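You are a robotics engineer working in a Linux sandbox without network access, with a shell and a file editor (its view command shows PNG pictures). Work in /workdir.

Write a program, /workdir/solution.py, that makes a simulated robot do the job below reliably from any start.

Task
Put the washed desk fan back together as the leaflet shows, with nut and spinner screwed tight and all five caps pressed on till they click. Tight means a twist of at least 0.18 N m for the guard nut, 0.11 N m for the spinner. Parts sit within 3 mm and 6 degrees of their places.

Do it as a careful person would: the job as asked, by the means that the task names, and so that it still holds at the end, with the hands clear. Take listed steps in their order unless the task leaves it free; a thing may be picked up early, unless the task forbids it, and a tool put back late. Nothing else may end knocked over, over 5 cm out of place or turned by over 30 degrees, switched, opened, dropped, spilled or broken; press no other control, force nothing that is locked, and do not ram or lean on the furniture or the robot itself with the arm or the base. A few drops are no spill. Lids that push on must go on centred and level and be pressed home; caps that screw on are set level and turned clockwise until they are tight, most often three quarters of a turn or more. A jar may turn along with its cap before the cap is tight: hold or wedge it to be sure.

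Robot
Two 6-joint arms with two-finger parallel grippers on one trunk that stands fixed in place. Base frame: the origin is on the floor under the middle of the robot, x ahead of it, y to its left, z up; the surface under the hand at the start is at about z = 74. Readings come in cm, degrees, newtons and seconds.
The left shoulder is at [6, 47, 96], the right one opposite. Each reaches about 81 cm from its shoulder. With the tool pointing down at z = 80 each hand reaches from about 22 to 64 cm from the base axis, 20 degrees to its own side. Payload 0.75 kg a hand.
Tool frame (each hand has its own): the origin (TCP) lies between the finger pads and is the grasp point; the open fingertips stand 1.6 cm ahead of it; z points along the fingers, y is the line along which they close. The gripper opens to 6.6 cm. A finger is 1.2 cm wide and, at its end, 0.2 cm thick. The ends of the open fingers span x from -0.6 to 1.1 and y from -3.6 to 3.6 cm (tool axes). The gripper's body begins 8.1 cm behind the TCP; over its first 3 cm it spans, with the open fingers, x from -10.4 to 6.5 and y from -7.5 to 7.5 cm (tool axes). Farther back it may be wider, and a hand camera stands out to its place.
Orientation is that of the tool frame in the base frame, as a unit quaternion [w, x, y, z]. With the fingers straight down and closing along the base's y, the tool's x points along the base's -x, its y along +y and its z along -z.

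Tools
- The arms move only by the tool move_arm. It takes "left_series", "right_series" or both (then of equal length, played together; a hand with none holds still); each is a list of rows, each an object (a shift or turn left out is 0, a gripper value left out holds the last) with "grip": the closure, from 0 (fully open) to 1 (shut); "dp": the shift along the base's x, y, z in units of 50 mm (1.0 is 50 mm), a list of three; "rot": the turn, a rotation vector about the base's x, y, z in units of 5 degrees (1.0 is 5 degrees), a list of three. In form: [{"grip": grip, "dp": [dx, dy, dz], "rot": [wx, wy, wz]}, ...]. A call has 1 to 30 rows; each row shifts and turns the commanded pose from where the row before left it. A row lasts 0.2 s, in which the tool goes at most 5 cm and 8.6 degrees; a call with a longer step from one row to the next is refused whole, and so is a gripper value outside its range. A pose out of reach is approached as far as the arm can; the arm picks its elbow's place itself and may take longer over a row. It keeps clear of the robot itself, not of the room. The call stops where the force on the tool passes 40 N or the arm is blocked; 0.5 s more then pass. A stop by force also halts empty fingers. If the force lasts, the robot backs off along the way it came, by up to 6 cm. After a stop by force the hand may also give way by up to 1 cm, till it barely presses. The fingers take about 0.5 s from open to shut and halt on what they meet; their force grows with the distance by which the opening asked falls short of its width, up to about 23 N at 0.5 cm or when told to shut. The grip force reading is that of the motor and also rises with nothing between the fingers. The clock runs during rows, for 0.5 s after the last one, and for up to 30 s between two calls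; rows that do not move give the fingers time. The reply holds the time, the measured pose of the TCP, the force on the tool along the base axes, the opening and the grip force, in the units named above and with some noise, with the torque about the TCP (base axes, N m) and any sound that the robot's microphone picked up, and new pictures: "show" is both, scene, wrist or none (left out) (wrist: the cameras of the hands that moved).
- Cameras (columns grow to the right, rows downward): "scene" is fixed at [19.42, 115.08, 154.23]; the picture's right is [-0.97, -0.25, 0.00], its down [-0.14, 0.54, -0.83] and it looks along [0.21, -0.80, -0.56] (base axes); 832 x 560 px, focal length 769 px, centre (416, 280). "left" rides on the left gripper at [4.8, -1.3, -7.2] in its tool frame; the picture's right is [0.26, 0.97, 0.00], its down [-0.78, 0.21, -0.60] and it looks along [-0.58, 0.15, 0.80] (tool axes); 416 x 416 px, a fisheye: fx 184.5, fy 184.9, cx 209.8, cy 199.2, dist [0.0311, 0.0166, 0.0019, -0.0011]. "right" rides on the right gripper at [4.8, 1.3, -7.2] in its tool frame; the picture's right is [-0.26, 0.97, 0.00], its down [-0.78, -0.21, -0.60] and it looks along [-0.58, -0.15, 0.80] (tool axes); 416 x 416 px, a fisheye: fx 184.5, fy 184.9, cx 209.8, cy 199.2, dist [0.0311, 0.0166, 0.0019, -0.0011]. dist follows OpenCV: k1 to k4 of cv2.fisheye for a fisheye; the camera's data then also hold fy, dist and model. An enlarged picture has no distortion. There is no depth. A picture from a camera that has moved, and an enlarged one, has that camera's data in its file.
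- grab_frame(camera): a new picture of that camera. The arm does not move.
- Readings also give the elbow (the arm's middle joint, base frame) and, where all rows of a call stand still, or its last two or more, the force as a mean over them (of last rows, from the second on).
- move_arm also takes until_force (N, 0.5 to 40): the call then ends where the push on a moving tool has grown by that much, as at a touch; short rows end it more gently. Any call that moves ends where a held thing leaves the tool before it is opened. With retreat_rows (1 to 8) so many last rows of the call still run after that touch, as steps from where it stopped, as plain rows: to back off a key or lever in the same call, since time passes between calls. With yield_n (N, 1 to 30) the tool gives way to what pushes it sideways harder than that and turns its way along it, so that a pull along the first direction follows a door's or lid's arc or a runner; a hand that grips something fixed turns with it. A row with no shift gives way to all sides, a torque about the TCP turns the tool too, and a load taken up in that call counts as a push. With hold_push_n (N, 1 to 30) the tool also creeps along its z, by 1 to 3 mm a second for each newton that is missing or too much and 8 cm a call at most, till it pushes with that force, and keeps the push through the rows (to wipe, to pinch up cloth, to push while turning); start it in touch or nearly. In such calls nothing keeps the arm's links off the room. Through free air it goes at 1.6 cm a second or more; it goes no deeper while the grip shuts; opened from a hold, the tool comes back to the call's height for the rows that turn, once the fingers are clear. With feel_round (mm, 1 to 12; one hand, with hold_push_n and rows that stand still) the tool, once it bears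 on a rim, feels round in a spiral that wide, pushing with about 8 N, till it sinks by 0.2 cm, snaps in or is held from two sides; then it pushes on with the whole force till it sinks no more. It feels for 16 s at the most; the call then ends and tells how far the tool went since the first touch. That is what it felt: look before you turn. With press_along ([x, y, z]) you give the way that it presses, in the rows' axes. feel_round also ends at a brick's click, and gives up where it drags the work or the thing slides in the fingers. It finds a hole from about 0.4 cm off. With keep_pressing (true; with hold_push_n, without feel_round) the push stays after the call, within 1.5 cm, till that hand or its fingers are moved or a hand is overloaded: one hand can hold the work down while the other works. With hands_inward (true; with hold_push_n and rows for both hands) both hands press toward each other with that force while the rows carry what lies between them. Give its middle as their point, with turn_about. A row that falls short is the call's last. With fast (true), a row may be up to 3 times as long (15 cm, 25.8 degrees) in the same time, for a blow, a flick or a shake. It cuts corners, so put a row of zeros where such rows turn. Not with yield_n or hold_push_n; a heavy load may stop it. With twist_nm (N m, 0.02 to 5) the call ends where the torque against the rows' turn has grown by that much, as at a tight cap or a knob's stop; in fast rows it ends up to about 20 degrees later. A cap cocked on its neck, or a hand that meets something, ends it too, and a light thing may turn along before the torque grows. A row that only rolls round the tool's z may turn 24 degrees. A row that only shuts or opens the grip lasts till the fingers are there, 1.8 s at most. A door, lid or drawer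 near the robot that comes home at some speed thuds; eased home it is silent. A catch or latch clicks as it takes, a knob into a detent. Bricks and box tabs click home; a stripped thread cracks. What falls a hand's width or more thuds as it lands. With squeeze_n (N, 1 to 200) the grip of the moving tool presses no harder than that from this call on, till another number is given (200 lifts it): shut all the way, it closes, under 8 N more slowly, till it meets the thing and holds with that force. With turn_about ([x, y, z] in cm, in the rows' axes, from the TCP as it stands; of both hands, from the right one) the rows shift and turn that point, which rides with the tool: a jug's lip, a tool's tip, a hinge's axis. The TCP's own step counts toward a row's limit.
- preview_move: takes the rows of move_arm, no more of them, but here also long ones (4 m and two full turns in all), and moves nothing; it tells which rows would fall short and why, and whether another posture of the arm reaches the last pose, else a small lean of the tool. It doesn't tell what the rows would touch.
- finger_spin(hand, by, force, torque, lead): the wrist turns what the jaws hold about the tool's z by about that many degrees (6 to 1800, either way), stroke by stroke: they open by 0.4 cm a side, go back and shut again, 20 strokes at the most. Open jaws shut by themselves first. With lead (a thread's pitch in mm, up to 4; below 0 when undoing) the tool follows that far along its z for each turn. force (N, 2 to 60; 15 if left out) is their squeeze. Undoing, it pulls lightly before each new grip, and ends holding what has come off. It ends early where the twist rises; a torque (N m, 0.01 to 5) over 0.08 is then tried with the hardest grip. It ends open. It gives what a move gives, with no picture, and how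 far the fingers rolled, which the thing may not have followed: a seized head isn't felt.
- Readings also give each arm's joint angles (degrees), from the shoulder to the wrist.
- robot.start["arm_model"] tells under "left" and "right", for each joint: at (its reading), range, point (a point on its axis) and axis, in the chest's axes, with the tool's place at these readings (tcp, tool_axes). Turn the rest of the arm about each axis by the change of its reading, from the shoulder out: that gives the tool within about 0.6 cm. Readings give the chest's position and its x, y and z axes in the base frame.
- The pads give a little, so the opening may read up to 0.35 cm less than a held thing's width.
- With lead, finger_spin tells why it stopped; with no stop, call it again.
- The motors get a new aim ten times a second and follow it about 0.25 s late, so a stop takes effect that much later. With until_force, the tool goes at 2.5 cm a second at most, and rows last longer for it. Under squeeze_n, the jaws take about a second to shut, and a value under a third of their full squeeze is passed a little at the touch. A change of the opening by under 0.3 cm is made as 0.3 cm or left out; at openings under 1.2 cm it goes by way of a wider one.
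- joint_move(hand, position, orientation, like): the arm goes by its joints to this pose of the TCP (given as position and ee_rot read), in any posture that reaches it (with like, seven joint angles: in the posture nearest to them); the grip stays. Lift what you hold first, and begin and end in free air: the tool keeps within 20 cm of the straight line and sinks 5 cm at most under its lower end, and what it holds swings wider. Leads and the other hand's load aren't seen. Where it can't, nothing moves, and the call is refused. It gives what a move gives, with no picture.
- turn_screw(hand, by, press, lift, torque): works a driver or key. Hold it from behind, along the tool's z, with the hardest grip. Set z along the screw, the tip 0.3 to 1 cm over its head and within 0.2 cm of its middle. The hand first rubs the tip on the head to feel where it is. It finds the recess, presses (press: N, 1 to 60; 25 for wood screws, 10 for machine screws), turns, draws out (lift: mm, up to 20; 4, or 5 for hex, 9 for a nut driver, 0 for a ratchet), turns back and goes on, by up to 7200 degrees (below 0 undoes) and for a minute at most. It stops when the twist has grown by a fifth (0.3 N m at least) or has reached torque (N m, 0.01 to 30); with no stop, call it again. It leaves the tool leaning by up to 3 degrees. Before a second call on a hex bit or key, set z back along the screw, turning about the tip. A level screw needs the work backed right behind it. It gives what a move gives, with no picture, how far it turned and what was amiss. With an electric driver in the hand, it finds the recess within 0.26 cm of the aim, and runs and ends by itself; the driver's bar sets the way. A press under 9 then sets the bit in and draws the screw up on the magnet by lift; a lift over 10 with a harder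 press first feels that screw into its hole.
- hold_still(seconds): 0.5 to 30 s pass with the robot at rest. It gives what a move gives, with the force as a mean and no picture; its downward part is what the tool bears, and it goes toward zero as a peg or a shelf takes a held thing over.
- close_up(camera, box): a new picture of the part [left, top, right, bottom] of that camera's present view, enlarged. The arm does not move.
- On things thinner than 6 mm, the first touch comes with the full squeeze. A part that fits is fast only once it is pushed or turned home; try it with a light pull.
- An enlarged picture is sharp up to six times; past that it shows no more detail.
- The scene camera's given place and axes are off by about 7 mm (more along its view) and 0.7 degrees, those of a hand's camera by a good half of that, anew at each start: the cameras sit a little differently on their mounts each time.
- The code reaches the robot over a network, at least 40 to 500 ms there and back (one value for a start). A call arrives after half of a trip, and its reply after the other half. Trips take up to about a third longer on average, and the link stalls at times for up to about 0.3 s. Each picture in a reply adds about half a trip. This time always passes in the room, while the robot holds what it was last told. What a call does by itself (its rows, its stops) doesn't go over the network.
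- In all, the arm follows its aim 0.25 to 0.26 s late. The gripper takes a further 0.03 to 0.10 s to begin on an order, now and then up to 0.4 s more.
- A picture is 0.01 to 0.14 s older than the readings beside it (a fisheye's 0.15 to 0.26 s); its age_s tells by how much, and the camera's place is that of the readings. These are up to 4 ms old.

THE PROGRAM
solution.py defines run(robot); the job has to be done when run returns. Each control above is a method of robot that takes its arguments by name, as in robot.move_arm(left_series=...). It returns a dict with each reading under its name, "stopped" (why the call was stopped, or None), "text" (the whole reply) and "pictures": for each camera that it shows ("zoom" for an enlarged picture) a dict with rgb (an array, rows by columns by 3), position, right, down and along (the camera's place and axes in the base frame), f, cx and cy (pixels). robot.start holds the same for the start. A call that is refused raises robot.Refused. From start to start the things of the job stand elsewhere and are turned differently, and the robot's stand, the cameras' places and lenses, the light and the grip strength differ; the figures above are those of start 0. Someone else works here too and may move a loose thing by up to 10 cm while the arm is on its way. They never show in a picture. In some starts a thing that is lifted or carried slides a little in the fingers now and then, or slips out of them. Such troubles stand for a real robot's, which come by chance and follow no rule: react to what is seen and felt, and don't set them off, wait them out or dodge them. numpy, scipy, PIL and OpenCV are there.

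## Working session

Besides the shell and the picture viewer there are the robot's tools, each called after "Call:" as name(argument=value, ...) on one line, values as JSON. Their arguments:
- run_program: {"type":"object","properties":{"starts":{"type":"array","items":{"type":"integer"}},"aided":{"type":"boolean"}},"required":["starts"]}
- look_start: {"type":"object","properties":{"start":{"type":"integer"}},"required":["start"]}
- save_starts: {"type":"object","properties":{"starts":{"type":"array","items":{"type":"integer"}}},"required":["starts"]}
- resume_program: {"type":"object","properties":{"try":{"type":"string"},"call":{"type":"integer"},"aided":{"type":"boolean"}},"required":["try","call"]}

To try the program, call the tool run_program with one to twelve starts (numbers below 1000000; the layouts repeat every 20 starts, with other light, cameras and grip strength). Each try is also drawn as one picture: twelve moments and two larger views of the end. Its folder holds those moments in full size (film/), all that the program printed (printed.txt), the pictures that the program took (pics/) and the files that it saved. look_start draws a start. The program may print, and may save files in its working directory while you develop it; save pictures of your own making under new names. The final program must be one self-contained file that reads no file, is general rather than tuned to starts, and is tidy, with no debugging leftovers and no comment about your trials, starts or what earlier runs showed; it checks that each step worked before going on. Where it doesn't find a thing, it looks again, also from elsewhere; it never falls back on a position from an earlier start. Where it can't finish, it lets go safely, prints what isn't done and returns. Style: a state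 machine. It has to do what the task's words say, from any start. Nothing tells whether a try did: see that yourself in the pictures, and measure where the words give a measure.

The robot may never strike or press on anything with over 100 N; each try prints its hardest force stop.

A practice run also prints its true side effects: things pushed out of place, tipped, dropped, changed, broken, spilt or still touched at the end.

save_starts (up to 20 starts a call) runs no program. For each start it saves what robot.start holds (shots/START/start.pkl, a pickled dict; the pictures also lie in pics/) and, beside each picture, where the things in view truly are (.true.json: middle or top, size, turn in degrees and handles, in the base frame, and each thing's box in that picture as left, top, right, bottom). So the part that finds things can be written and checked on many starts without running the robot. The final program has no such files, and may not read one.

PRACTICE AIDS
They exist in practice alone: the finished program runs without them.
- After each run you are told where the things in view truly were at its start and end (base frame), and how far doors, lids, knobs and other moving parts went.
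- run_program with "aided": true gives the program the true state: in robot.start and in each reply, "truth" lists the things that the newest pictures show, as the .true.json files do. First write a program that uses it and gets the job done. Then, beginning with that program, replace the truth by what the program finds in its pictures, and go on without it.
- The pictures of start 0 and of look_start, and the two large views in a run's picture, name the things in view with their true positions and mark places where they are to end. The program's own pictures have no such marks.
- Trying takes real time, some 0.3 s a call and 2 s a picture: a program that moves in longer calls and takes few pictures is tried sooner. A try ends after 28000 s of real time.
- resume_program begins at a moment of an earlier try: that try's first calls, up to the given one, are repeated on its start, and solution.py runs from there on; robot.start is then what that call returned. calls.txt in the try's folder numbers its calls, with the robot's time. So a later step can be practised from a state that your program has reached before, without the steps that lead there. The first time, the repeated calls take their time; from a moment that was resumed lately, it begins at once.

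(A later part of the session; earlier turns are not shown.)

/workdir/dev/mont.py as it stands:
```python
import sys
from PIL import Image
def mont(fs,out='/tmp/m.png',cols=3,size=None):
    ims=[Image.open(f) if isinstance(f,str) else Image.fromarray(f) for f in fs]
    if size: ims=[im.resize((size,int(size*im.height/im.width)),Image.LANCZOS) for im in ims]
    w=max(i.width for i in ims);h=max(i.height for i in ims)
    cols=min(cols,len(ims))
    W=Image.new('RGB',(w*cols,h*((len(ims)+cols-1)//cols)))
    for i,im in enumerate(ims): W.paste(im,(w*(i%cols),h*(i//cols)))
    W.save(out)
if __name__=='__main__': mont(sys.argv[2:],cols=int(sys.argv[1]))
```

```bash
cd /workdir; cat dev/p2_vision.py
```

```text
# ---------------------------------------------------------------- pictures

def brightness(rgb):
    return np.log(rgb.mean(-1) + 12)


def redness(rgb):
    return (rgb[..., 0] - rgb[..., 1]) / (rgb.mean(-1) + 12)


def blueness(rgb):
    return (rgb[..., 2] - (rgb[..., 0] + rgb[..., 1]) / 2) / (rgb.mean(-1) + 12)


def greenness(rgb):
    return (rgb[..., 1] - (0.65 * rgb[..., 0] + 0.35 * rgb[..., 2])) / (rgb.mean(-1) + 12)


class View:
    """One picture with its lens. Points are given in the camera's own axes."""

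    def __init__(self, picture):
        self.rgb = np.asarray(picture["rgb"], np.float32)
        self.focal = np.array([picture["f"], picture.get("fy", picture["f"])])
        self.centre = np.array([picture["cx"], picture["cy"]]) - 0.5
        self.dist = picture.get("dist")
        self.hidden = np.zeros(self.rgb.shape[:2], np.uint8)

    def bend(self, theta):
        return theta * np.polyval([*self.dist[::-1], 1], theta ** 2)

    def project(self, points):
        xy, z = points[..., :2], points[..., 2:]
        if self.dist is None:
            return self.centre + self.focal * xy / np.maximum(z, 0.05)
        r = np.maximum(np.linalg.norm(xy, axis=-1, keepdims=True), 1e-9)
        return self.centre + self.focal * xy / r * self.bend(np.minimum(np.arctan2(r, z), 1.7))

    def rays(self, pixels):
        xy = (pixels - self.centre) / self.focal
        r = np.maximum(np.linalg.norm(xy, axis=-1, keepdims=True), 1e-9)
        if self.dist is None:
            theta = np.arctan(r)
        else:
            table = np.linspace(0, 1.7, 800)
            theta = np.interp(r, self.bend(table), table)
        return np.concatenate([xy / r * np.sin(theta), np.cos(theta)], -1)

    def shows(self, pixels, margin=3):
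        """Which of these pixels lie in the picture and are not behind the hand."""
        size = np.array(self.rgb.shape[1::-1])
        inside = ((pixels >= margin) & (pixels <= size - 1 - margin)).all(-1)
        if self.dist is not None:
            inside &= np.linalg.norm(pixels - self.centre, axis=-1) < 0.505 * size[0] - margin
        at = np.clip(np.rint(pixels), 0, size - 1).astype(int)
        return inside & (self.hidden[at[..., 1], at[..., 0]] == 0)

    def hide(self, points):
        """Mark the convex body with these corners as standing in the way."""
        steps = np.linspace(0, 1, 5)[:, None, None, None]
        dense = (points[:, None] * steps + points[None] * (1 - steps)).reshape(-1, 3)
        pixels = np.clip(self.project(dense), -2e4, 2e4)
        cv2.fillConvexPoly(self.hidden, cv2.convexHull(np.rint(pixels).astype(np.int32)), 1)

    def sample(self, pixels):
        """Colours at a two-dimensional array of pixels."""
        return cv2.remap(self.rgb, pixels.astype(np.float32), None, cv2.INTER_LINEAR,
                         borderMode=cv2.BORDER_REPLICATE)


# ---------------------------------------------------------------- outlines

ANY, LIGHT, DARK, RED, BLUE, WIRE = range(6)


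class Outline:
    """The edges of a body as seen from one eye point, in the body's axes.

    Each edge point has a direction along the edge, one that leads out of the body,
    and the look of the body against what lies beside it.
    """

    def __init__(self, eye):
        self.eye, self.pieces, self.solids = eye, [], []

    def add(self, points, along, outward, look, seen=True):
        n = len(points)
        self.pieces.append((points, np.broadcast_to(along, (n, 3)), np.broadcast_to(outward, (n, 3)),
                            np.broadcast_to(look, n), np.broadcast_to(seen, n)))

    def wall(self, points, outward, low, high, look, crease=ANY, seen=True):
        """An upright wall under a level top: its foot shows where it faces the eye."""
        facing = (outward * unit(self.eye - points)).sum(-1) > 0
        along = np.cross(UP, outward)
        self.add(points + UP * low, along, outward, look, facing & seen)
        self.add(points + UP * high, along, outward, np.where(facing, crease, look), seen)

    def round_wall(self, radius, low, high, look, n, at=(0, 0, 0), hole=False, **options):
        out = toward(np.arange(n) * 360 / n)
        self.wall(out * radius + at, -out if hole else out, low, high, look, **options)

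    def flat_wall(self, a, b, low, high, look, n, **options):
        """A straight wall from a to b, with the body on its left."""
        self.wall(np.linspace(a, b, n + 2)[1:-1], np.cross(unit(b - a), UP), low, high, look, **options)

    def circle(self, radius, z, look, n, at=(0, 0, 0)):
        out = toward(np.arange(n) * 360 / n)
        self.add(out * radius + at + UP * z, np.cross(UP, out), out, look)

    def flanks(self, radius, low, high, look, n, at=(0, 0, 0)):
        """The two sides of an upright cylinder."""
        to_eye = self.eye - at
        reach = norm(to_eye[:2])
        half = np.degrees(np.arccos(min(radius / max(reach, 1e-6), 1.0)))
        for out in toward(heading(to_eye) + np.array([half, -half])):
            heights = np.linspace(low, high, n + 2)[1:-1, None]
            self.add(out * radius + at + UP * heights, UP, out, look, reach > radius + 0.3)

    def cylinder(self, radius, low, high, look, n, at=(0, 0, 0), **options):
        self.round_wall(radius, low, high, look, n, at, **options)
        self.flanks(radius, low, high, look, max(3, int(n * (high - low) / radius / 8)), at)
        self.solid(radius, low, high, at)

    def wire(self, a, b, n):
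        self.add(np.linspace(a, b, n + 2)[1:-1], unit(b - a), unit(np.cross(UP, b)), WIRE)

    def solid(self, radius, low, high, at=(0, 0, 0)):
        """An upright cylinder that hides the edges behind it."""
        self.solids.append((np.asarray(at, float), radius - 0.02, low + 0.02, high - 0.02))

    def edges(self):
        points, along, outward, look, seen = (np.concatenate(x) for x in zip(*self.pieces))
        for at, *size in self.solids:
            seen = seen & ~behind_cylinder(points - at, self.eye - at, *size)
        return points, along, outward, look, seen


def behind_cylinder(points, eye, radius, low, high):
    """Which points an upright cylinder about the origin hides from the eye."""
    ray = eye - points
    rise = np.where(abs(ray[:, 2]) < 1e-6, 1e-6, ray[:, 2])
    first, last = np.clip(np.sort((np.array([[low], [high]]) - points[:, 2]) / rise, 0), 0, 1)
    nearest = -(points[:, :2] * ray[:, :2]).sum(1) / ((ray[:, :2] ** 2).sum(1) + 1e-9)
    passing = points[:, :2] + np.clip(nearest, first, last)[:, None] * ray[:, :2]
    return (last > first) & (np.hypot(*passing.T) < radius)


# ---------------------------------------------------------------- fitting outlines to pictures

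class EdgeScan:
    """Colour profiles across the outline of a body, laid over one picture."""

    STEP = 0.5

    def __init__(self, view, shape, pose, reach):
        points, along, outward, look, seen = shape(pose.inv().p).edges()
        pixels = view.project(pose(points))
        self.index = np.flatnonzero(seen & view.shows(pixels))
        points, along, outward, self.look, self.pixels = (
            x[self.index] for x in (points, along, outward, look, pixels))

        def slope(direction):
            return (view.project(pose(points + 1e-3 * direction)) - self.pixels) * 1e3

        tangent = unit(slope(along))
        normal = tangent[:, ::-1] * [1, -1]
        self.normal = normal * np.where((normal * slope(outward)).sum(1) < 0, -1, 1)[:, None]
        by_shift = np.stack([(slope(axis) * self.normal).sum(1) for axis in np.eye(3)], 1)
        self.jacobian = np.hstack([by_shift, np.cross(points, by_shift)])
        half = int(np.ceil((reach + 4) / self.STEP))
        self.offsets = np.arange(-half, half + 1) * self.STEP
        self.strength = np.zeros((len(points), len(self.offsets)))
        if len(points):
            line = self.pixels[:, None] + self.offsets[:, None] * self.normal[:, None]
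            self.strength = self.respond(sum(view.sample(line + s * tangent[:, None]) for s in (-1.2, 0, 1.2)) / 3)

    def respond(self, colours):
        """How strongly each place of each profile looks like the edge sought there."""
        smooth = ndimage.gaussian_filter1d(colours, 1.4, axis=1)
        change = np.linalg.norm(np.gradient(smooth, axis=1), axis=-1) / self.STEP
        inner, outer = np.roll(smooth, 3, 1), np.roll(smooth, -3, 1)
        fits = np.ones_like(change)
        for look, measure, full in ((LIGHT, brightness, 0.03), (DARK, brightness, -0.08),
                                    (RED, redness, 0.25), (BLUE, blueness, 0.12)):
            rows = self.look == look
            fits[rows] = np.clip((measure(inner[rows]) - measure(outer[rows])) / full, 0, 1)
        strength = change * fits
        rows = self.look == WIRE
        grey = ndimage.gaussian_filter1d(smooth[rows].mean(-1), 1.5, axis=1)
        strength[rows] = np.maximum(grey - (np.roll(grey, 6, 1) + np.roll(grey, -6, 1)) / 2, 0)
        strength[:, :6] = strength[:, -6:] = 0
        return strength

    def votes(self, moves, blur):
        """The edge strength that the outline would lie on after each of these small moves."""
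        width = blur / self.STEP
        clear = np.minimum(ndimage.gaussian_filter1d(self.peaks()[1], width, axis=1) * width * 2.5, 1)
        at = np.rint((moves @ self.jacobian.T - self.offsets[0]) / self.STEP).astype(int)
        return clear[np.arange(len(clear)), np.clip(at, 0, len(self.offsets) - 1)].sum(1)

    def peaks(self):
        s = self.strength
        before, after = np.roll(s, 1, 1), np.roll(s, -1, 1)
        quality = np.where((s > before) & (s >= after) & (s > 2.5), s * s / (s * s + 50), 0)
        place = self.offsets + self.STEP * 0.5 * (after - before) / np.maximum(2 * s - before - after, 1e-6)
        return np.where(quality > 0, place, 0), quality

    def nearest(self, spread):
        """Offset and quality of the best edge near each point."""
        place, quality = self.peaks()
        best = (np.arange(len(place)), (quality * np.exp(-0.5 * (place / spread) ** 2)).argmax(1))
        return place[best], quality[best]


class Fit:
    """The pose of a body in the camera's axes, found by laying its outline on the pictures.

    slack is how far the guess may be off: cm along and degrees about the body's axes.
    share is the part of the outline in view that lies on an edge.
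    """

    def __init__(self, views, shape, guess, slack):
        self.views, self.shape, self.pose = views, shape, guess
        slack = np.r_[slack[:3], np.radians(slack[3:])] + 1e-5
        for scale in (1.0, 0.35):
            self.search(slack * scale)
        for spread in (3.0, 2.0, 1.4, 1.0, 0.8, 0.8):
            self.refine(guess, slack, spread)

    def move(self, step):
        self.pose = self.pose @ Pose(turn(step[3:]), step[:3])

    def search(self, slack):
        """Try many moves, and then ever finer ones around the best of them."""
        random = np.random.default_rng(0)
        reaches = [np.clip(3 * slack[:3].max() * view.focal[0] / norm(self.pose.p), 5, 80) for view in self.views]
        scans = [EdgeScan(view, self.shape, self.pose, reach) for view, reach in zip(self.views, reaches)]
        best = np.zeros((30, 6))
        for scale in (1.0, 0.4, 0.15):
            moves = np.vstack([best, np.repeat(best, 30, 0) + random.normal(size=(900, 6)) * slack * scale])
            votes = sum(scan.votes(moves, max(scale * reach / 12, 0.7)) for scan, reach in zip(scans, reaches))
            best = moves[np.argsort(-votes * np.exp(-0.01 * ((moves / slack) ** 2).sum(1)))[:30]]
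        self.move(best[0])

    def refine(self, guess, slack, spread):
        scans = [EdgeScan(view, self.shape, self.pose, 3 * spread) for view in self.views]
        offset, quality = (np.concatenate(x) for x in zip(*(scan.nearest(spread) for scan in scans)))
        jacobian = np.vstack([scan.jacobian for scan in scans])
        back = self.pose.inv() @ guess
        prior = np.diag(slack ** -2.0)
        step = np.zeros(6)
        for _ in range(4):
            weight = quality / (1 + ((offset - jacobian @ step) / spread) ** 2) ** 2
            information = jacobian.T @ (jacobian * weight[:, None]) + prior
            step = np.linalg.solve(information, jacobian.T @ (weight * offset) + prior @ np.r_[back.p, rotvec(back.R)])
        self.move(step)
        on_edge = np.minimum(2.5 * quality, 1) * (abs(offset - jacobian @ step) < 1.0)
        self.count = len(offset)
        self.share = float(on_edge.sum() / max(self.count, 1))
        doubt = np.sqrt(np.diag(np.linalg.inv(information)))
        self.doubt = np.r_[doubt[:3], np.degrees(doubt[3:])]
```

```bash
cd /workdir; cat dev/p3_arm.py; cat dev/shapes_par.py; cat dev/logw.py; cat dev/lib.py
```

```text
# ---------------------------------------------------------------- arms

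JOINTS = [0, 1, 3, 4, 5, 6]


class Trouble(Exception):
    """A step did not go as planned."""


def quaternion_pose(position, wxyz):
    return Pose(Rotation.from_quat(np.roll(wxyz, -1)).as_matrix(), position)


def camera_pose(picture):
    axes = np.array([picture["right"], picture["down"], picture["along"]]).T
    return Pose(Rotation.from_matrix(axes).as_matrix(), picture["position"])


class Chain:
    """The joints of one arm. Angles are in degrees."""

    def __init__(self, model, chest):
        self.rest = np.array(model["at"])[JOINTS]
        self.limits = np.array(model["range"])[JOINTS].T
        self.points = chest(np.array(model["point"])[JOINTS])
        self.axes = unit(np.array(model["axis"])[JOINTS] @ chest.R.T)
        self.tool = chest @ Pose(Rotation.from_matrix(np.array(model["tool_axes"]).T).as_matrix(), model["tcp"])
        self.shoulder = self.points[1]
        self.hand_length = norm(self.tool.p - self.points[4])

    def links(self, q):
        """The tool's pose, and how it shifts (cm) and turns (degrees) for a degree of each joint."""
        link, axes, points = Pose(), [], []
        for axis, point, angle in zip(self.axes, self.points, np.radians(q - self.rest)):
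            axes.append(link.R @ axis)
            points.append(link(point))
            link = link @ Pose().turned(turn(axis * angle), point)
        tool = link @ self.tool
        return tool, np.vstack([np.radians(np.cross(axes, tool.p - points)).T, np.transpose(axes)])

    def pose(self, q):
        return self.links(q)[0]

    def solve(self, goal, start):
        """The angles near start that bring the tool to goal; a straight wrist is not rolled far for it."""
        q, weight, stay = np.array(start, float), np.array([1, 1, 1, 0.3, 0.3, 0.3]), 1e-4
        for _ in range(60):
            tool, jacobian = self.links(q)
            error = weight * np.r_[goal.p - tool.p, np.degrees(rotvec(goal.R @ tool.R.T))]
            jacobian = jacobian * weight[:, None]
            pull = np.array([0, 0, 0, stay, 0, 0])
            step = np.linalg.solve(jacobian.T @ jacobian + np.diag(pull + 1e-4), jacobian.T @ error - pull * q)
            q = np.clip(q + step / max(1, abs(step).max() / 15), *self.limits)
            if abs(step).max() < 1e-3:
                break
        return q

    def stretch(self, goal):
        """How far from the shoulder the wrist is with the tool at goal."""
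        return norm(goal.p - self.hand_length * goal.axis - self.shoulder)


class Link:
    """The line to the robot, with its newest readings."""

    def __init__(self, robot):
        self.robot, self.readings = robot, dict(robot.start)

    def call(self, control, **arguments):
        try:
            reply = getattr(self.robot, control)(**arguments)
        except self.robot.Refused as refusal:
            raise Trouble(f"{control} was refused: {refusal}") from refusal
        self.readings.update(reply)
        return reply


class Arm:
    """One arm, steered by its true pose.

    The true joint angles are the readings plus offset. Each joint stops short of its command by a
    dead band and sags under its load; commands lead by as much, and both are learnt while moving.
    """

    GIVE = np.array([0.5, 0.45, 0.3, 1.0, 1.0, 2.0])

    def __init__(self, link, side):
        self.link, self.side = link, side
        start = link.readings
        self.chain = Chain(start["arm_model"][side], Pose(np.transpose(start["chest axes"]), start["chest position"]))
        self.aim = self.read_pose()
        self.mount = self.chain.pose(self.q).inv() @ camera_pose(start["pictures"][side])
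        self.offset = np.zeros(6)
        self.sag = np.array([0, 0.4, 0.5, 0, 0, 0])
        self.band = np.array([0.13, 0.81, 0.38, 0.17, 0.15, 0.12])

    def reading(self, name):
        return self.link.readings[f"{self.side}_{name}"]

    def read_pose(self):
        return quaternion_pose(self.reading("position"), self.reading("ee_rot"))

    @property
    def q(self):
        """The joint readings, sharpened by the finer reading of the position."""
        q = np.array(self.reading("joint angles"))[JOINTS]
        tool, jacobian = self.chain.links(q)
        shift = jacobian[:3]
        return q + shift.T @ np.linalg.solve(shift @ shift.T + 0.02 * np.eye(3), self.reading("position") - tool.p)

    @property
    def tool(self):
        return self.chain.pose(self.q + self.offset)

    @property
    def camera(self):
        return self.tool @ self.mount

    @property
    def opening(self):
        return self.reading("opening")

    def command(self, q, sense, load):
        """The pose to ask for, so that joints moving in this sense come to rest at q."""
        jacobian = self.chain.links(q)[1]
        lever = np.array([0, -np.degrees(jacobian[2, 1]) / 50 - 1.05, 0, 0, 0, 0])
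        torque = np.degrees(jacobian[:3].T @ load) / 100
        return self.chain.pose(q - self.sag - 1.4 * lever + sense * (self.band + 0.7 * lever) + self.GIVE * torque)

    def send(self, aims, grip=None, **options):
        """Play these commanded poses, one row each unless they lie too far apart."""
        rows, last = [], self.aim
        for aim in aims:
            shift, spin = (aim.p - last.p) / 5, np.degrees(rotvec(aim.R @ last.R.T)) / 5
            n = int(max(norm(shift) / 0.98, norm(spin) / 1.7)) + 1
            rows += [{"dp": (shift / n).tolist(), "rot": (spin / n).tolist()} for _ in range(n)]
            last = aim
        if grip is not None:
            rows[0]["grip"] = grip
        for first in range(0, len(rows), 30):
            reply = self.link.call("move_arm", **{f"{self.side}_series": rows[first:first + 30]}, **options)
            if reply["stopped"]:
                self.aim = self.read_pose()
                return reply
        self.aim = last
        return reply

    def follow(self, path, free=True, load=np.zeros(3), relax=True, **options):
        """Move the joint readings along path. In free air, learn from where they come to rest."""
        steps = np.diff([self.q, *path], axis=0)
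        senses = np.clip(steps * len(path) / 0.06, -1, 1)
        aims = [self.command(self.q, 0.8 * senses[0], load)]
        aims += [self.command(q, sense, load) for q, sense in zip(path, senses)]
        if relax:
            aims += [aims[-1], aims[-1], self.command(path[-1], 0.3 * senses[-1], load)]
        reply = self.send(aims, **options)
        if free and not reply["stopped"]:
            miss = np.clip(self.q - path[-1], -1, 1) * abs(senses[-1])
            self.sag = self.sag + 0.4 * miss
            self.band = np.clip(self.band - 0.1 * miss * senses[-1], 0.05, 1.2)
        return reply

    def line(self, goal, step=1.0):
        """Joint readings along the straight way to goal."""
        start, q = self.tool, self.q + self.offset
        shift, spin = goal.p - start.p, rotvec(goal.R @ start.R.T)
        n = int(max(norm(shift), norm(spin) * 25) / step) + 1
        path = []
        for share in np.arange(1, n + 1) / n:
            q = self.chain.solve(Pose(turn(spin * share) @ start.R, start.p + shift * share), q)
            path.append(q - self.offset)
        return path

    def synchronise(self):
        """Give the arm a commanded pose that is known."""
        aim = self.read_pose().shifted(UP)
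        self.link.call("joint_move", hand=self.side, position=aim.p.tolist(), orientation=self.reading("ee_rot"),
                       like=self.reading("joint angles"))
        self.aim = aim


def hand_axes(azimuth, lean):
    """The hand pointing down and leaning toward azimuth, with its jaws closing level."""
    return turn_z(azimuth) @ turn(np.radians([0, -lean, 0])) @ np.diag([-1.0, 1, -1])

D=dict(m_base=7.2,m_b0=0.3,m_b1=1.2,m_body=3.6,m_body0=4,m_body1=9.5,m_top=9.7,m_sq=1.7,m_sq1=10.0,m_neck=1.45,m_neck1=11.6,m_sh=0.4,m_sh1=15.85,m_tip=0.27,m_col=0.7,m_col1=11.7,m_by=-5.0,m_br=0.75,m_bz=2.2,
 r_out=8.9,r_in=8.2,r_z0=3.4,r_z1=3.8,r_hub=3.6,r_h1=0.4,r_sq=1.75,r_tab=11.3,r_tw=0.9,r_pin=10.3,r_pr=0.3,r_p1=4.9,r_kr=7.2,r_kz=0.9,r_wz=0.2,r_er=8.5,r_ez=3.5,
 f_out=8.9,f_in=8.2,f_z1=0.4,f_eye=10.3,f_eo=0.9,f_ei=0.38,f_pl=2.4,f_p0=3.5,f_p1=3.75,f_hub=1.65,f_h1=4.6,f_kr=7.4,f_kz=2.6,f_wz=3.6,f_er=8.55,f_ez=0.3,
 n_out=2.57,n_in=1.48,n_h=1.36,s_r=1.4,s_h=1.5,c_r=2.1,c_h=1.2,c_t=1.92,c_h1=1.38,l_r=0.85,l_h=1.33,l_t=0.65,l_h1=1.5,o_r=1.7,o_h=2.65,o_t=1.5,o_h1=2.8,o_b=0.43)
class NS:
    def __getattr__(s,k): return D[k]
d=NS()
def square(o,half,low,high,look,n,hole=False,**k):
    c=toward(45.+90*np.arange(5))*half*2**.5
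    if hole: c=c[::-1]
    for a,b in zip(c,c[1:]): o.flat_wall(a,b,low,high,look,n,**k)
def motor_shape(eye):
    o=Outline(eye)
    o.round_wall(d.m_base,d.m_b0,d.m_b1,ANY,60)
    o.cylinder(d.m_body,d.m_body0,d.m_body1,ANY,60)
    square(o,d.m_sq,d.m_top,d.m_sq1,DARK,16)
    o.cylinder(d.m_neck,d.m_sq1,d.m_neck1,ANY,40)
    o.flanks(d.m_sh,d.m_col1,d.m_sh1,ANY,20); o.solid(d.m_sh,d.m_col1,16)
    o.circle(d.m_sh,d.m_sh1,ANY,16)
    o.circle(d.m_tip,16,ANY,16)
    o.circle(d.m_col,d.m_col1,LIGHT,20)
    o.round_wall(d.m_br,d.m_bz-0.2,d.m_bz,BLUE,16,at=(0,d.m_by,0))
    return o
def rear_shape(eye):
    o=Outline(eye)
    a=np.arange(112)*360/112
    o.round_wall(d.r_out,d.r_z0,d.r_z1,LIGHT,112,seen=abs(wrap(a-45,90))>8)
    o.round_wall(d.r_in,d.r_z0,d.r_z1,LIGHT,112,hole=True)
    o.round_wall(d.r_hub,0,d.r_h1,LIGHT,64)
    square(o,d.r_sq,0,d.r_h1,LIGHT,12,hole=True)
    for out in toward(45.+90*np.arange(4)):
        s=np.cross(UP,out)*d.r_tw
        c=[out*9-s,out*d.r_tab-s,out*d.r_tab+s,out*9+s]
        for a,b in zip(c,c[1:]): o.flat_wall(a,b,d.r_z0,d.r_z1,LIGHT,6)
        o.cylinder(d.r_pr,d.r_z1,d.r_p1,ANY,10,at=out*d.r_pin)
    for out in toward(RW[1]+np.arange(RW[0])*360/RW[0]):
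        k=out*d.r_kr+UP*d.r_kz
        o.wire(out*3.6+UP*d.r_wz,k,3); o.wire(k,out*d.r_er+UP*d.r_ez,2)
    return o
RW=[32,0];FW=[28,0]
def front_shape(eye):
    o=Outline(eye)
    a=np.arange(112)*360/112
    o.round_wall(d.f_out,0,d.f_z1,LIGHT,112,seen=abs(wrap(a-45,90))>6)
    o.round_wall(d.f_in,0,d.f_z1,LIGHT,112,hole=True)
    o.cylinder(d.f_pl,d.f_p0,d.f_p1,LIGHT,56)
    o.cylinder(d.f_hub,d.f_p1,d.f_h1,ANY,40)
    for a in 45.+90*np.arange(4):
        at=toward(a)*d.f_eye
        o.round_wall(d.f_eo,0,d.f_z1,LIGHT,20,at=at,seen=abs(wrap(np.arange(20)*18-a))<130)
        o.round_wall(d.f_ei,0,d.f_z1,LIGHT,10,at=at,hole=True)
    for out in toward(FW[1]+np.arange(FW[0])*360/FW[0]):
        k=out*d.f_kr+UP*d.f_kz
        o.wire(out*2.4+UP*d.f_wz,k,4); o.wire(k,out*d.f_er+UP*d.f_ez,2)
    return o
def nut_shape(eye):
    o=Outline(eye)
    o.round_wall(d.n_out,0,d.n_h,ANY,90); o.flanks(d.n_out,0,d.n_h,ANY,5)
    o.round_wall(d.n_in,0,d.n_h,ANY,60,hole=True)
    return o
def spinner_shape(eye):
    o=Outline(eye); o.cylinder(d.s_r,0,d.s_h,ANY,80); return o
def centre_shape(eye):
    o=Outline(eye); o.cylinder(d.c_r,0,d.c_h,BLUE,90); o.circle(d.c_t,d.c_h1,ANY,60); return o
def cap_shape(eye):
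    o=Outline(eye); o.cylinder(d.l_r,0,d.l_h,RED,60); o.circle(d.l_t,d.l_h1,ANY,40); return o
def rotor_shape(eye):
    o=Outline(eye); o.cylinder(d.o_r,0,d.o_h,ANY,60); o.circle(d.o_t,d.o_h1,ANY,50); o.circle(d.o_b,d.o_h1,DARK,30); return o
D.update(m_b0=0.1,m_b1=0.85,m_body=3.59,m_body0=6.5,m_body1=9.87,m_top=10,m_sq=1.69,m_sq1=10.2,m_neck=1.445,m_neck1=11.55,m_sh=0.4,m_sh1=15.85,m_tip=0.29,m_col=0.7,m_col1=12.1,m_by=-5.2,m_br=0.8,m_bz=2.08,
 r_in=8.3,r_z0=3.2,r_z1=3.6,r_hub=3.6,r_h1=0.35,r_sq=1.78,r_tab=10.68,r_tw=0.87,r_pin=9.8,r_pr=0.3,r_p1=4.86,r_kr=7.21,r_kz=0.756,r_wz=0.276,r_er=8.587,r_ez=3.455,
 f_in=8.3,f_z1=0.4,f_eye=9.8,f_eo=0.9,f_ei=0.385,f_pl=2.4,f_p0=3.4,f_p1=3.7,f_hub=1.6,f_h1=4.58,f_kr=7.39,f_kz=2.753,f_wz=3.59,f_er=8.7,f_ez=0.384)
RW[:]=[28,0]

import pickle,time,traceback
np.set_printoptions(suppress=True,linewidth=200,precision=2)
LOG=[]
class Spy:
    def __init__(s,r): s.r=r; s.start=r.start; s.Refused=r.Refused; LOG.append(('start',{},r.start))
    def __getattr__(s,n):
        def f(**k):
            r=getattr(s.r,n)(**k); LOG.append((n,k,r)); return r
        return f
def save(): pickle.dump(LOG,open('log.pkl','wb'))
import sys,pickle
for f in ('p1_geom','p2_vision','shapes_par'): exec(open(f'/workdir/dev/{f}.py').read())
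sys.path.insert(0,'/workdir/dev')
from mont import mont
np.set_printoptions(suppress=True,linewidth=200,precision=2)
def campose(p): return Pose(Rotation.from_matrix(np.array([p['right'],p['down'],p['along']]).T).as_matrix(),p['position'])
def draw(view,items,scale=2):
    im=cv2.resize(view.rgb.clip(0,255).astype(np.uint8),None,fx=scale,fy=scale,interpolation=cv2.INTER_CUBIC)
    cs,_=cv2.findContours(cv2.resize(view.hidden,None,fx=scale,fy=scale),cv2.RETR_LIST,cv2.CHAIN_APPROX_NONE); cv2.drawContours(im,cs,-1,(255,255,0),1)
    for shape,pose in items:
        s=EdgeScan(view,shape,pose,3); 
        if not len(s.pixels): continue
        o,q=s.nearest(1.)
        for u,a,b in zip(s.pixels,o,q):
            cv2.circle(im,tuple(int(x) for x in np.rint(((u+.5)*scale-.5)*8)),8 if scale>1 else 5,(0,255,0) if abs(a)<1 and b>.2 else (255,0,255),-1,cv2.LINE_AA,3)
    return im
SH={'fan motor':motor_shape,'rear guard':rear_shape,'front guard':front_shape,'guard nut':nut_shape,'spinner':spinner_shape,'centre cap':centre_shape,'locking cap':cap_shape,'fan rotor':rotor_shape}
def tpose(t):
    p=np.array([t['centre'][0],t['centre'][1],74. if t['name']=='fan motor' else 74.36])
    return Pose(turn_z(t['yaw']),p)
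```

View /workdir/start0/pics/000_scene.png

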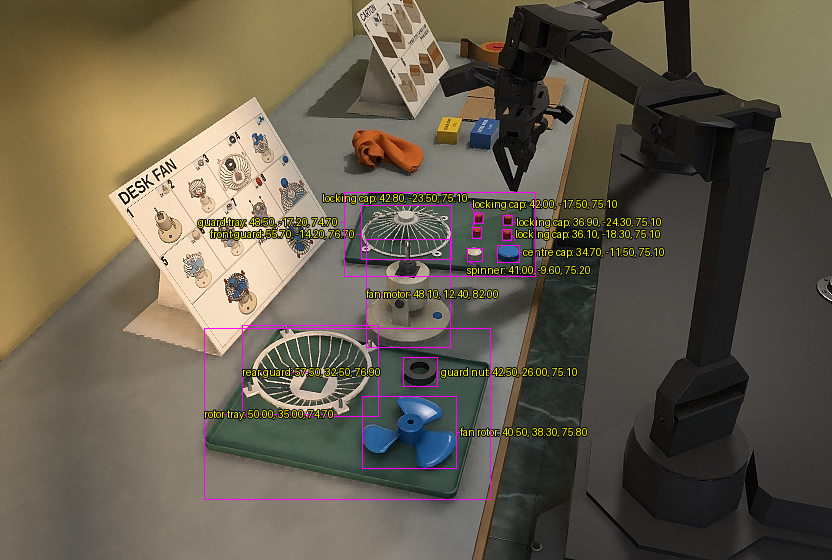

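```bash
cd /workdir; cat dev/mont.py; cat dev/calib.py; cat /tmp/h.py; cat /tmp/e.py; cat solution.py | tail -80; ls shots/0 shots/0/pics; python3 -c "
import json;print(json.dumps(json.load(open('shots/0/pics/000_scene.true.json')))[:3000])"
```

```text
import sys
from PIL import Image
def mont(fs,out='/tmp/m.png',cols=3,size=None):
    ims=[Image.open(f) if isinstance(f,str) else Image.fromarray(f) for f in fs]
    if size: ims=[im.resize((size,int(size*im.height/im.width)),Image.LANCZOS) for im in ims]
    w=max(i.width for i in ims);h=max(i.height for i in ims)
    cols=min(cols,len(ims))
    W=Image.new('RGB',(w*cols,h*((len(ims)+cols-1)//cols)))
    for i,im in enumerate(ims): W.paste(im,(w*(i%cols),h*(i//cols)))
    W.save(out)
if __name__=='__main__': mont(sys.argv[2:],cols=int(sys.argv[1]))
def joint(items,keys,spreads,fixed=(),sig=0.3):
    """items: [views, shape, pose, guess, slack]"""
    keys=[k for k in keys if k not in fixed]; m=len(keys); D0=np.array([D[k] for k in keys])
    for spread in spreads:
        A=np.diag(np.full(m,sig**-2.)); b=(D0-np.array([D[k] for k in keys]))/sig**2; back=[]; ok=[]
        for it in items:
            views,shape,pose,guess,slack=it
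            slack=np.r_[slack[:3],np.radians(slack[3:])]
            eye=pose.inv().p; P0=shape(eye).edges()[0]; dP=[]
            for k in keys:
                D[k]+=1e-5; P1=shape(eye).edges()[0]; D[k]-=1e-5
                dP.append((P1-P0)/1e-5 if P1.shape==P0.shape else 0*P0)
            dP=np.array(dP); J=[];S=[];o=[];q=[]
            for v in views:
                s=EdgeScan(v,shape,pose,3*spread); a,c=s.nearest(spread)
                J.append(s.jacobian);o.append(a);q.append(c);S.append(np.einsum('knj,nj->nk',dP[:,s.index],s.jacobian[:,:3]))
            J=np.vstack(J);S=np.vstack(S);o=np.concatenate(o);q=np.concatenate(q)
            w=q/(1+(o/spread)**2)**2; bk=pose.inv()@guess; pr=np.diag(slack**-2.)
            Hi=np.linalg.inv(J.T@(J*w[:,None])+pr); g=J.T@(w*o)+pr@np.r_[bk.p,rotvec(bk.R)]; C=J.T@(S*w[:,None])
            A+=S.T@(S*w[:,None])-C.T@Hi@C; b+=S.T@(w*o)-C.T@Hi@g; back.append((Hi,g,C)); ok.append(((abs(o)<1)&(q>.2)).mean())
        ds=np.linalg.solve(A,b)
        for k,x in zip(keys,ds): D[k]+=x
        for it,(Hi,g,C) in zip(items,back):
            st=Hi@(g-C@ds); it[2]=it[2]@Pose(turn(st[3:]),st[:3])
    sd=np.sqrt(np.diag(np.linalg.inv(A)))
    print(np.array(ok))
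    print(','.join(f'{k}={D[k]:.3f}' for k in keys)); print('weak',{k:round(float(s),3) for k,s in zip(keys,sd) if s>.015})
def scene_items(name,runs):
    items=[]
    for r_ in runs:
        L=pickle.load(open(r_+'/log.pkl','rb')); T={t['name']:t for t in L[0][2]['truth']}
        for n,k,r in L:
            if k.get('name')!=name: continue
            p=r['pictures']['zoom'];v=View(p);g=campose(p).inv()@tpose(T[name])
            # image-plane search
            best=(-1,None)
            for dx in np.arange(-2,2.1,1):
              for dy in np.arange(-2,2.1,1):
                gg=g.shifted([dx,dy,0]); s=EdgeScan(v,SH[name],gg,0.8*p['f']/norm(g.p))
                mv=np.array([[a,b,0] for a in np.arange(-.5,.51,.05) for b in np.arange(-.5,.51,.05)])
                if len(s.index)<10: continue
                vo=s.votes(np.hstack([mv@g.R,0*mv]),2.)
                if vo.max()>best[0]: best=(vo.max(),gg.shifted(mv[vo.argmax()]))
            items.append([[v],SH[name],best[1],best[1],[.6,.6,.6,.5,.5,.6]])
    return items
exec(open('/workdir/dev/lib.py').read());exec(open('/workdir/dev/calib.py').read())
from base0 import quatR
D.update(g_t=0.194,g_x1=1.222,g_t1=1.443,g_x3=-1.422,g_t3=0.281,g_xb=-0.389,g_xa=.6,g_h=3.3)
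def fingers(eye):
    o=Outline(eye)
    for s in(1,-1):
        m=np.array([1,s,1.]);h=d.g_h
        A=m*[d.g_xa,h+d.g_t,1.6];A1=m*[d.g_x1,h+d.g_t1,-1.4];B=m*[d.g_xa,h,1.6];C=m*[d.g_xb,h,1.6];C1=m*[d.g_x3,h+d.g_t3,-1.4]
        for a,b,out,n in((A,A1,UP+m*[0,1,0],14),(B,C,UP,8),(C,C1,m*[-1,-1,0],14)):
            o.add(np.linspace(a,b,n+2)[1:-1],unit(b-a),out,DARK)
    return o
it=[]
for s in range(20):
    st=pickle.load(open(f'shots/{s}/start.pkl','rb'))
    for h in('left','right'):
        p=st['pictures'][h];v=View(p);g=campose(p).inv()@Pose(quatR(st[h+'_ee_rot']),st[h+'_position'])
        f=Fit([v],fingers,g,[.4,.4,.4,.3,.3,.3]);it.append([[v],fingers,f.pose,g,[.4,.4,.4,.3,.3,.3]])
        if s<0: print(st[h+'_opening'],g.inv().p,np.degrees(rotvec(g.inv().R)),{k:p[k] for k in('f','fy','cx','cy','dist')})
joint(it,[k for k in D if k.startswith('g_')],[4,4,3,3,2,2,1.5,1.5,1,1,1],fixed=('g_h','g_xa'))
E=np.array([np.r_[x[2].inv().p-x[3].inv().p,np.degrees(rotvec(x[2].R.T@x[3].R))] for x in it])
print(E[::2].mean(0),E[1::2].mean(0),E.std(0))
mont([draw(x[0][0],[(x[1],x[2])],2)[230:530,100:730] for x in it[:6]],cols=2)

print(E[[0,1,24,25,16,17]])
for r_ in ('runs/005_start0','runs/005_start8'):
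  L=pickle.load(open(r_+'/log.pkl','rb'));sh=[]
  for i,(n,k,r) in enumerate(L):
    if n=='close_up' and 'guard' in k['name']:
        z=View(r['pictures']['zoom']);v=View(list(L[i-1][2]['pictures'].values())[0])
        u=np.stack(np.meshgrid(np.arange(416.),np.arange(416.)),-1);uv=v.project(z.rays(u))
        a=cv2.GaussianBlur(z.rgb.mean(2),(0,0),2);f=lambda d_:cv2.GaussianBlur(v.sample(uv+d_).mean(2),(0,0),2).ravel()
        b=f([0,0]);A=np.stack([f([.5,0])-f([-.5,0]),f([0,.5])-f([0,-.5]),b,b*0+1],1)
        sh.append(np.linalg.lstsq(A,a.ravel()-b,rcond=None)[0][:2])
  print(np.median(sh,0),np.std(sh,0))
exec(open('/workdir/dev/lib.py').read())
from kin import *
from scipy.optimize import least_squares
for i in range(3):
  res=pickle.load(open(f'/tmp/err{i}.pkl','rb'));L=pickle.load(open(res[0][0]+'/log.pkl','rb'))
  for h in('left','right'):
    K=Kin(L[0][2],h);data=[]
    for r_,j,hh,sh,tool,E,cam in res:
        if hh!=h or sh<.56: continue
        r=L[j][2];q=np.radians(np.array(r[h+'_joint angles'])[K.idx]);data.append((q,Pose(*E)))
    def f(x,full=True):
        o=[]
        M=Pose(turn(np.radians(x[9:12])),x[6:9])
        for q,E in data:
            p,R,J=K.fk(q,True);dq=x[:6].copy();dq[1:3]+=x[12:14]*(-J[2,1:3]/50-.6)
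            p2,R2=K.fk(q+np.radians(dq))
            e=(Pose(R,p)@E).inv()@Pose(R2,p2+x[14:17])@M
            o.append(np.r_[e.p/.05,np.degrees(rotvec(e.R))/.25])
        return np.r_[np.ravel(o),x/sig] if full else np.array(o)
    for sig in (np.r_[[4]*6,[.3]*3,[.3]*3,[.001]*5],np.r_[[4]*6,[.3]*3,[.3]*3,1,1,3,3,3]):
        x=least_squares(f,np.zeros(17),loss='soft_l1').x
        print(res[0][0][-3:],h,len(data),'dq',x[:6],'mount',x[6:12],'sag',x[12:14],x[14:],'res',np.median(abs(f(x,False)),0)*1.5*np.r_[[.05]*3,[.25]*3])
        for first in range(0, len(rows), 30):
            reply = self.link.call("move_arm", **{f"{self.side}_series": rows[first:first + 30]}, **options)
            if reply["stopped"]:
                self.aim = self.read_pose()
                return reply
        self.aim = last
        return reply

    def follow(self, path, free=True, load=np.zeros(3), relax=True, **options):
        """Move the joint readings along path. In free air, learn from where they come to rest."""
        steps = np.diff([self.q, *path], axis=0)
        senses = np.clip(steps * len(path) / 0.06, -1, 1)
        aims = [self.command(self.q, 0.8 * senses[0], load)]
        aims += [self.command(q, sense, load) for q, sense in zip(path, senses)]
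        if relax:
            aims += [aims[-1], aims[-1], self.command(path[-1], 0.3 * senses[-1], load)]
        reply = self.send(aims, **options)
        if free and not reply["stopped"]:
            miss = np.clip(self.q - path[-1], -1, 1) * abs(senses[-1])
            self.sag = self.sag + 0.4 * miss
            self.band = np.clip(self.band - 0.1 * miss * senses[-1], 0.05, 1.2)
        return reply

    def line(self, goal, step=1.0):
        """Joint readings along the straight way to goal."""
        start, q = self.tool, self.q + self.offset
        shift, spin = goal.p - start.p, rotvec(goal.R @ start.R.T)
        n = int(max(norm(shift), norm(spin) * 25) / step) + 1
        path = []
        for share in np.arange(1, n + 1) / n:
            q = self.chain.solve(Pose(turn(spin * share) @ start.R, start.p + shift * share), q)
            path.append(q - self.offset)
        return path

    def synchronise(self):
        """Give the arm a commanded pose that is known."""
        aim = self.read_pose().shifted(UP)
        self.link.call("joint_move", hand=self.side, position=aim.p.tolist(), orientation=self.reading("ee_rot"),
                       like=self.reading("joint angles"))
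        self.aim = aim


def hand_axes(azimuth, lean):
    """The hand pointing down and leaning toward azimuth, with its jaws closing level."""
    return turn_z(azimuth) @ turn(np.radians([0, -lean, 0])) @ np.diag([-1.0, 1, -1])


import pickle,time,traceback
np.set_printoptions(suppress=True,linewidth=200,precision=2)
LOG=[]
class Spy:
    def __init__(s,r): s.r=r; s.start=r.start; s.Refused=r.Refused; LOG.append(('start',{},r.start))
    def __getattr__(s,n):
        def f(**k):
            r=getattr(s.r,n)(**k); LOG.append((n,k,r)); return r
        return f
def save(): pickle.dump(LOG,open('log.pkl','wb'))
def run(robot):
    link=Link(Spy(robot)); rng=np.random.default_rng(1)
    try:
        a=Arm(link,'right'); a.synchronise(); print(link.readings['text'][-200:], a.read_pose().p-a.aim.p, a.q-a.chain.solve(a.aim,a.q))
        c=a.chain.shoulder+toward(10.)*58-UP*4
        a.follow(a.line(Pose(hand_axes(10,25),c),3))
        for mode in ('relax','norelax','wrist'):
            res=[]
            for i in range(12):
                g=Pose(hand_axes(10+rng.uniform(-10,10),25),c+rng.uniform(-2,2,3))
                a.follow(a.line(g.shifted(UP*2),2),relax=mode!='norelax'); a.follow(a.line(g,.7),relax=mode!='norelax')
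                es=[]
                for k in range(4):
                    e=g.p-a.tool.p; es.append([norm(e[:2]),abs(e[2])])
                    if mode=='wrist':
                        J=a.chain.links(a.q)[1][:3];W=np.diag([0,0,0,1,1,0.]); J=J[:2]
                        a.follow([a.q+W@J.T@np.linalg.solve(J@W@J.T,e[:2])])
                    else: a.follow(a.line(a.tool.shifted(e)),relax=mode!='norelax')
                e=g.p-a.tool.p; es.append([norm(e[:2]),abs(e[2])])
                g=a.tool.shifted(-UP*.5); a.follow(a.line(g,.2),relax=mode!='norelax'); e=g.p-a.tool.p; es.append([norm(e[:2]),abs(e[2])])
                res.append(es)
            print(mode,'lat',np.median(res,0)[:,0],np.max(res,0)[:,0],'z',np.median(res,0)[:,1],np.max(res,0)[:,1],a.sag,a.band)
    finally: save()
shots/0:
pics
start.pkl

shots/0/pics:
000_left.json
000_left.png
000_left.true.json
000_right.json
000_right.png
000_right.true.json
000_scene.json
000_scene.png
000_scene.true.json
{"time_s": 0.0, "things": [{"name": "fan motor", "centre": [48.1, 12.4, 82.0], "size": [14.4, 14.4, 16.0], "yaw": -92.0, "tilt": 0, "foot_top_z": [74.0, 90.0], "box": [366, 239, 450, 347]}, {"name": "rear guard", "centre": [57.5, 32.5, 76.9], "size": [17.8, 17.8, 5.0], "yaw": -90.0, "tilt": 0, "foot_top_z": [74.4, 79.4], "box": [242, 325, 378, 416]}, {"name": "fan rotor", "centre": [40.5, 38.3, 75.8], "size": [12.5, 13.4, 2.8], "yaw": -90.0, "tilt": 0, "foot_top_z": [74.4, 77.2], "box": [362, 396, 456, 468]}, {"name": "front guard", "centre": [55.7, -14.2, 76.7], "size": [17.8, 17.8, 4.7], "yaw": -82.0, "tilt": 0, "foot_top_z": [74.4, 79.1], "box": [361, 205, 451, 259]}, {"name": "guard nut", "centre": [42.5, 26.0, 75.1], "size": [5.2, 5.2, 1.4], "yaw": -90.0, "tilt": 0, "foot_top_z": [74.4, 75.7], "box": [403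, 357, 437, 386]}, {"name": "spinner", "centre": [41.0, -9.6, 75.2], "size": [2.8, 2.8, 1.6], "yaw": -82.0, "tilt": 0, "foot_top_z": [74.4, 76.0], "box": [467, 248, 482, 261]}, {"name": "centre cap", "centre": [34.7, -11.5, 75.1], "size": [4.2, 4.2, 1.4], "yaw": -82.0, "tilt": 0, "foot_top_z": [74.4, 75.7], "box": [497, 245, 519, 262]}, {"name": "locking cap", "centre": [42.0, -17.5, 75.1], "size": [1.7, 1.7, 1.5], "yaw": -82.0, "tilt": 0, "foot_top_z": [74.4, 75.9], "box": [472, 227, 481, 238]}, {"name": "locking cap", "centre": [42.8, -23.5, 75.1], "size": [1.7, 1.7, 1.5], "yaw": -82.0, "tilt": 0, "foot_top_z": [74.4, 75.9], "box": [474, 213, 483, 223]}, {"name": "locking cap", "centre": [36.1, -18.3, 75.1], "size": [1.7, 1.7, 1.5], "yaw": -82.0, "tilt": 0, "foot_top_z": [74.4, 75.9], "box": [502, 229, 511, 240]}, {"name": "locking cap", "centre": [36.9, -24.3, 75.1], "size": [1.7, 1.7, 1.5], "yaw": -82.0, "tilt": 0, "foot_top_z": [74.4, 75.9], "box": [503, 215, 512, 225]}, {"name": "guard tray", "centre": [48.5, -17.2, 74.7], "size": [27.0, 36.0, 1.4], "yaw": -82.0, "tilt": 0, "foot_top_z": [74.0, 75.4], "box": [344, 192, 535, 276]}, {"name": "rotor tray", "centre": [50.0, 35.0, 74.7], "size": [27.0, 36.0, 1.4], "yaw": -90.0, "tilt": 0, "foot_top_z": [74.0, 75.4], "box": [204, 328, 490, 499]}]}
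```

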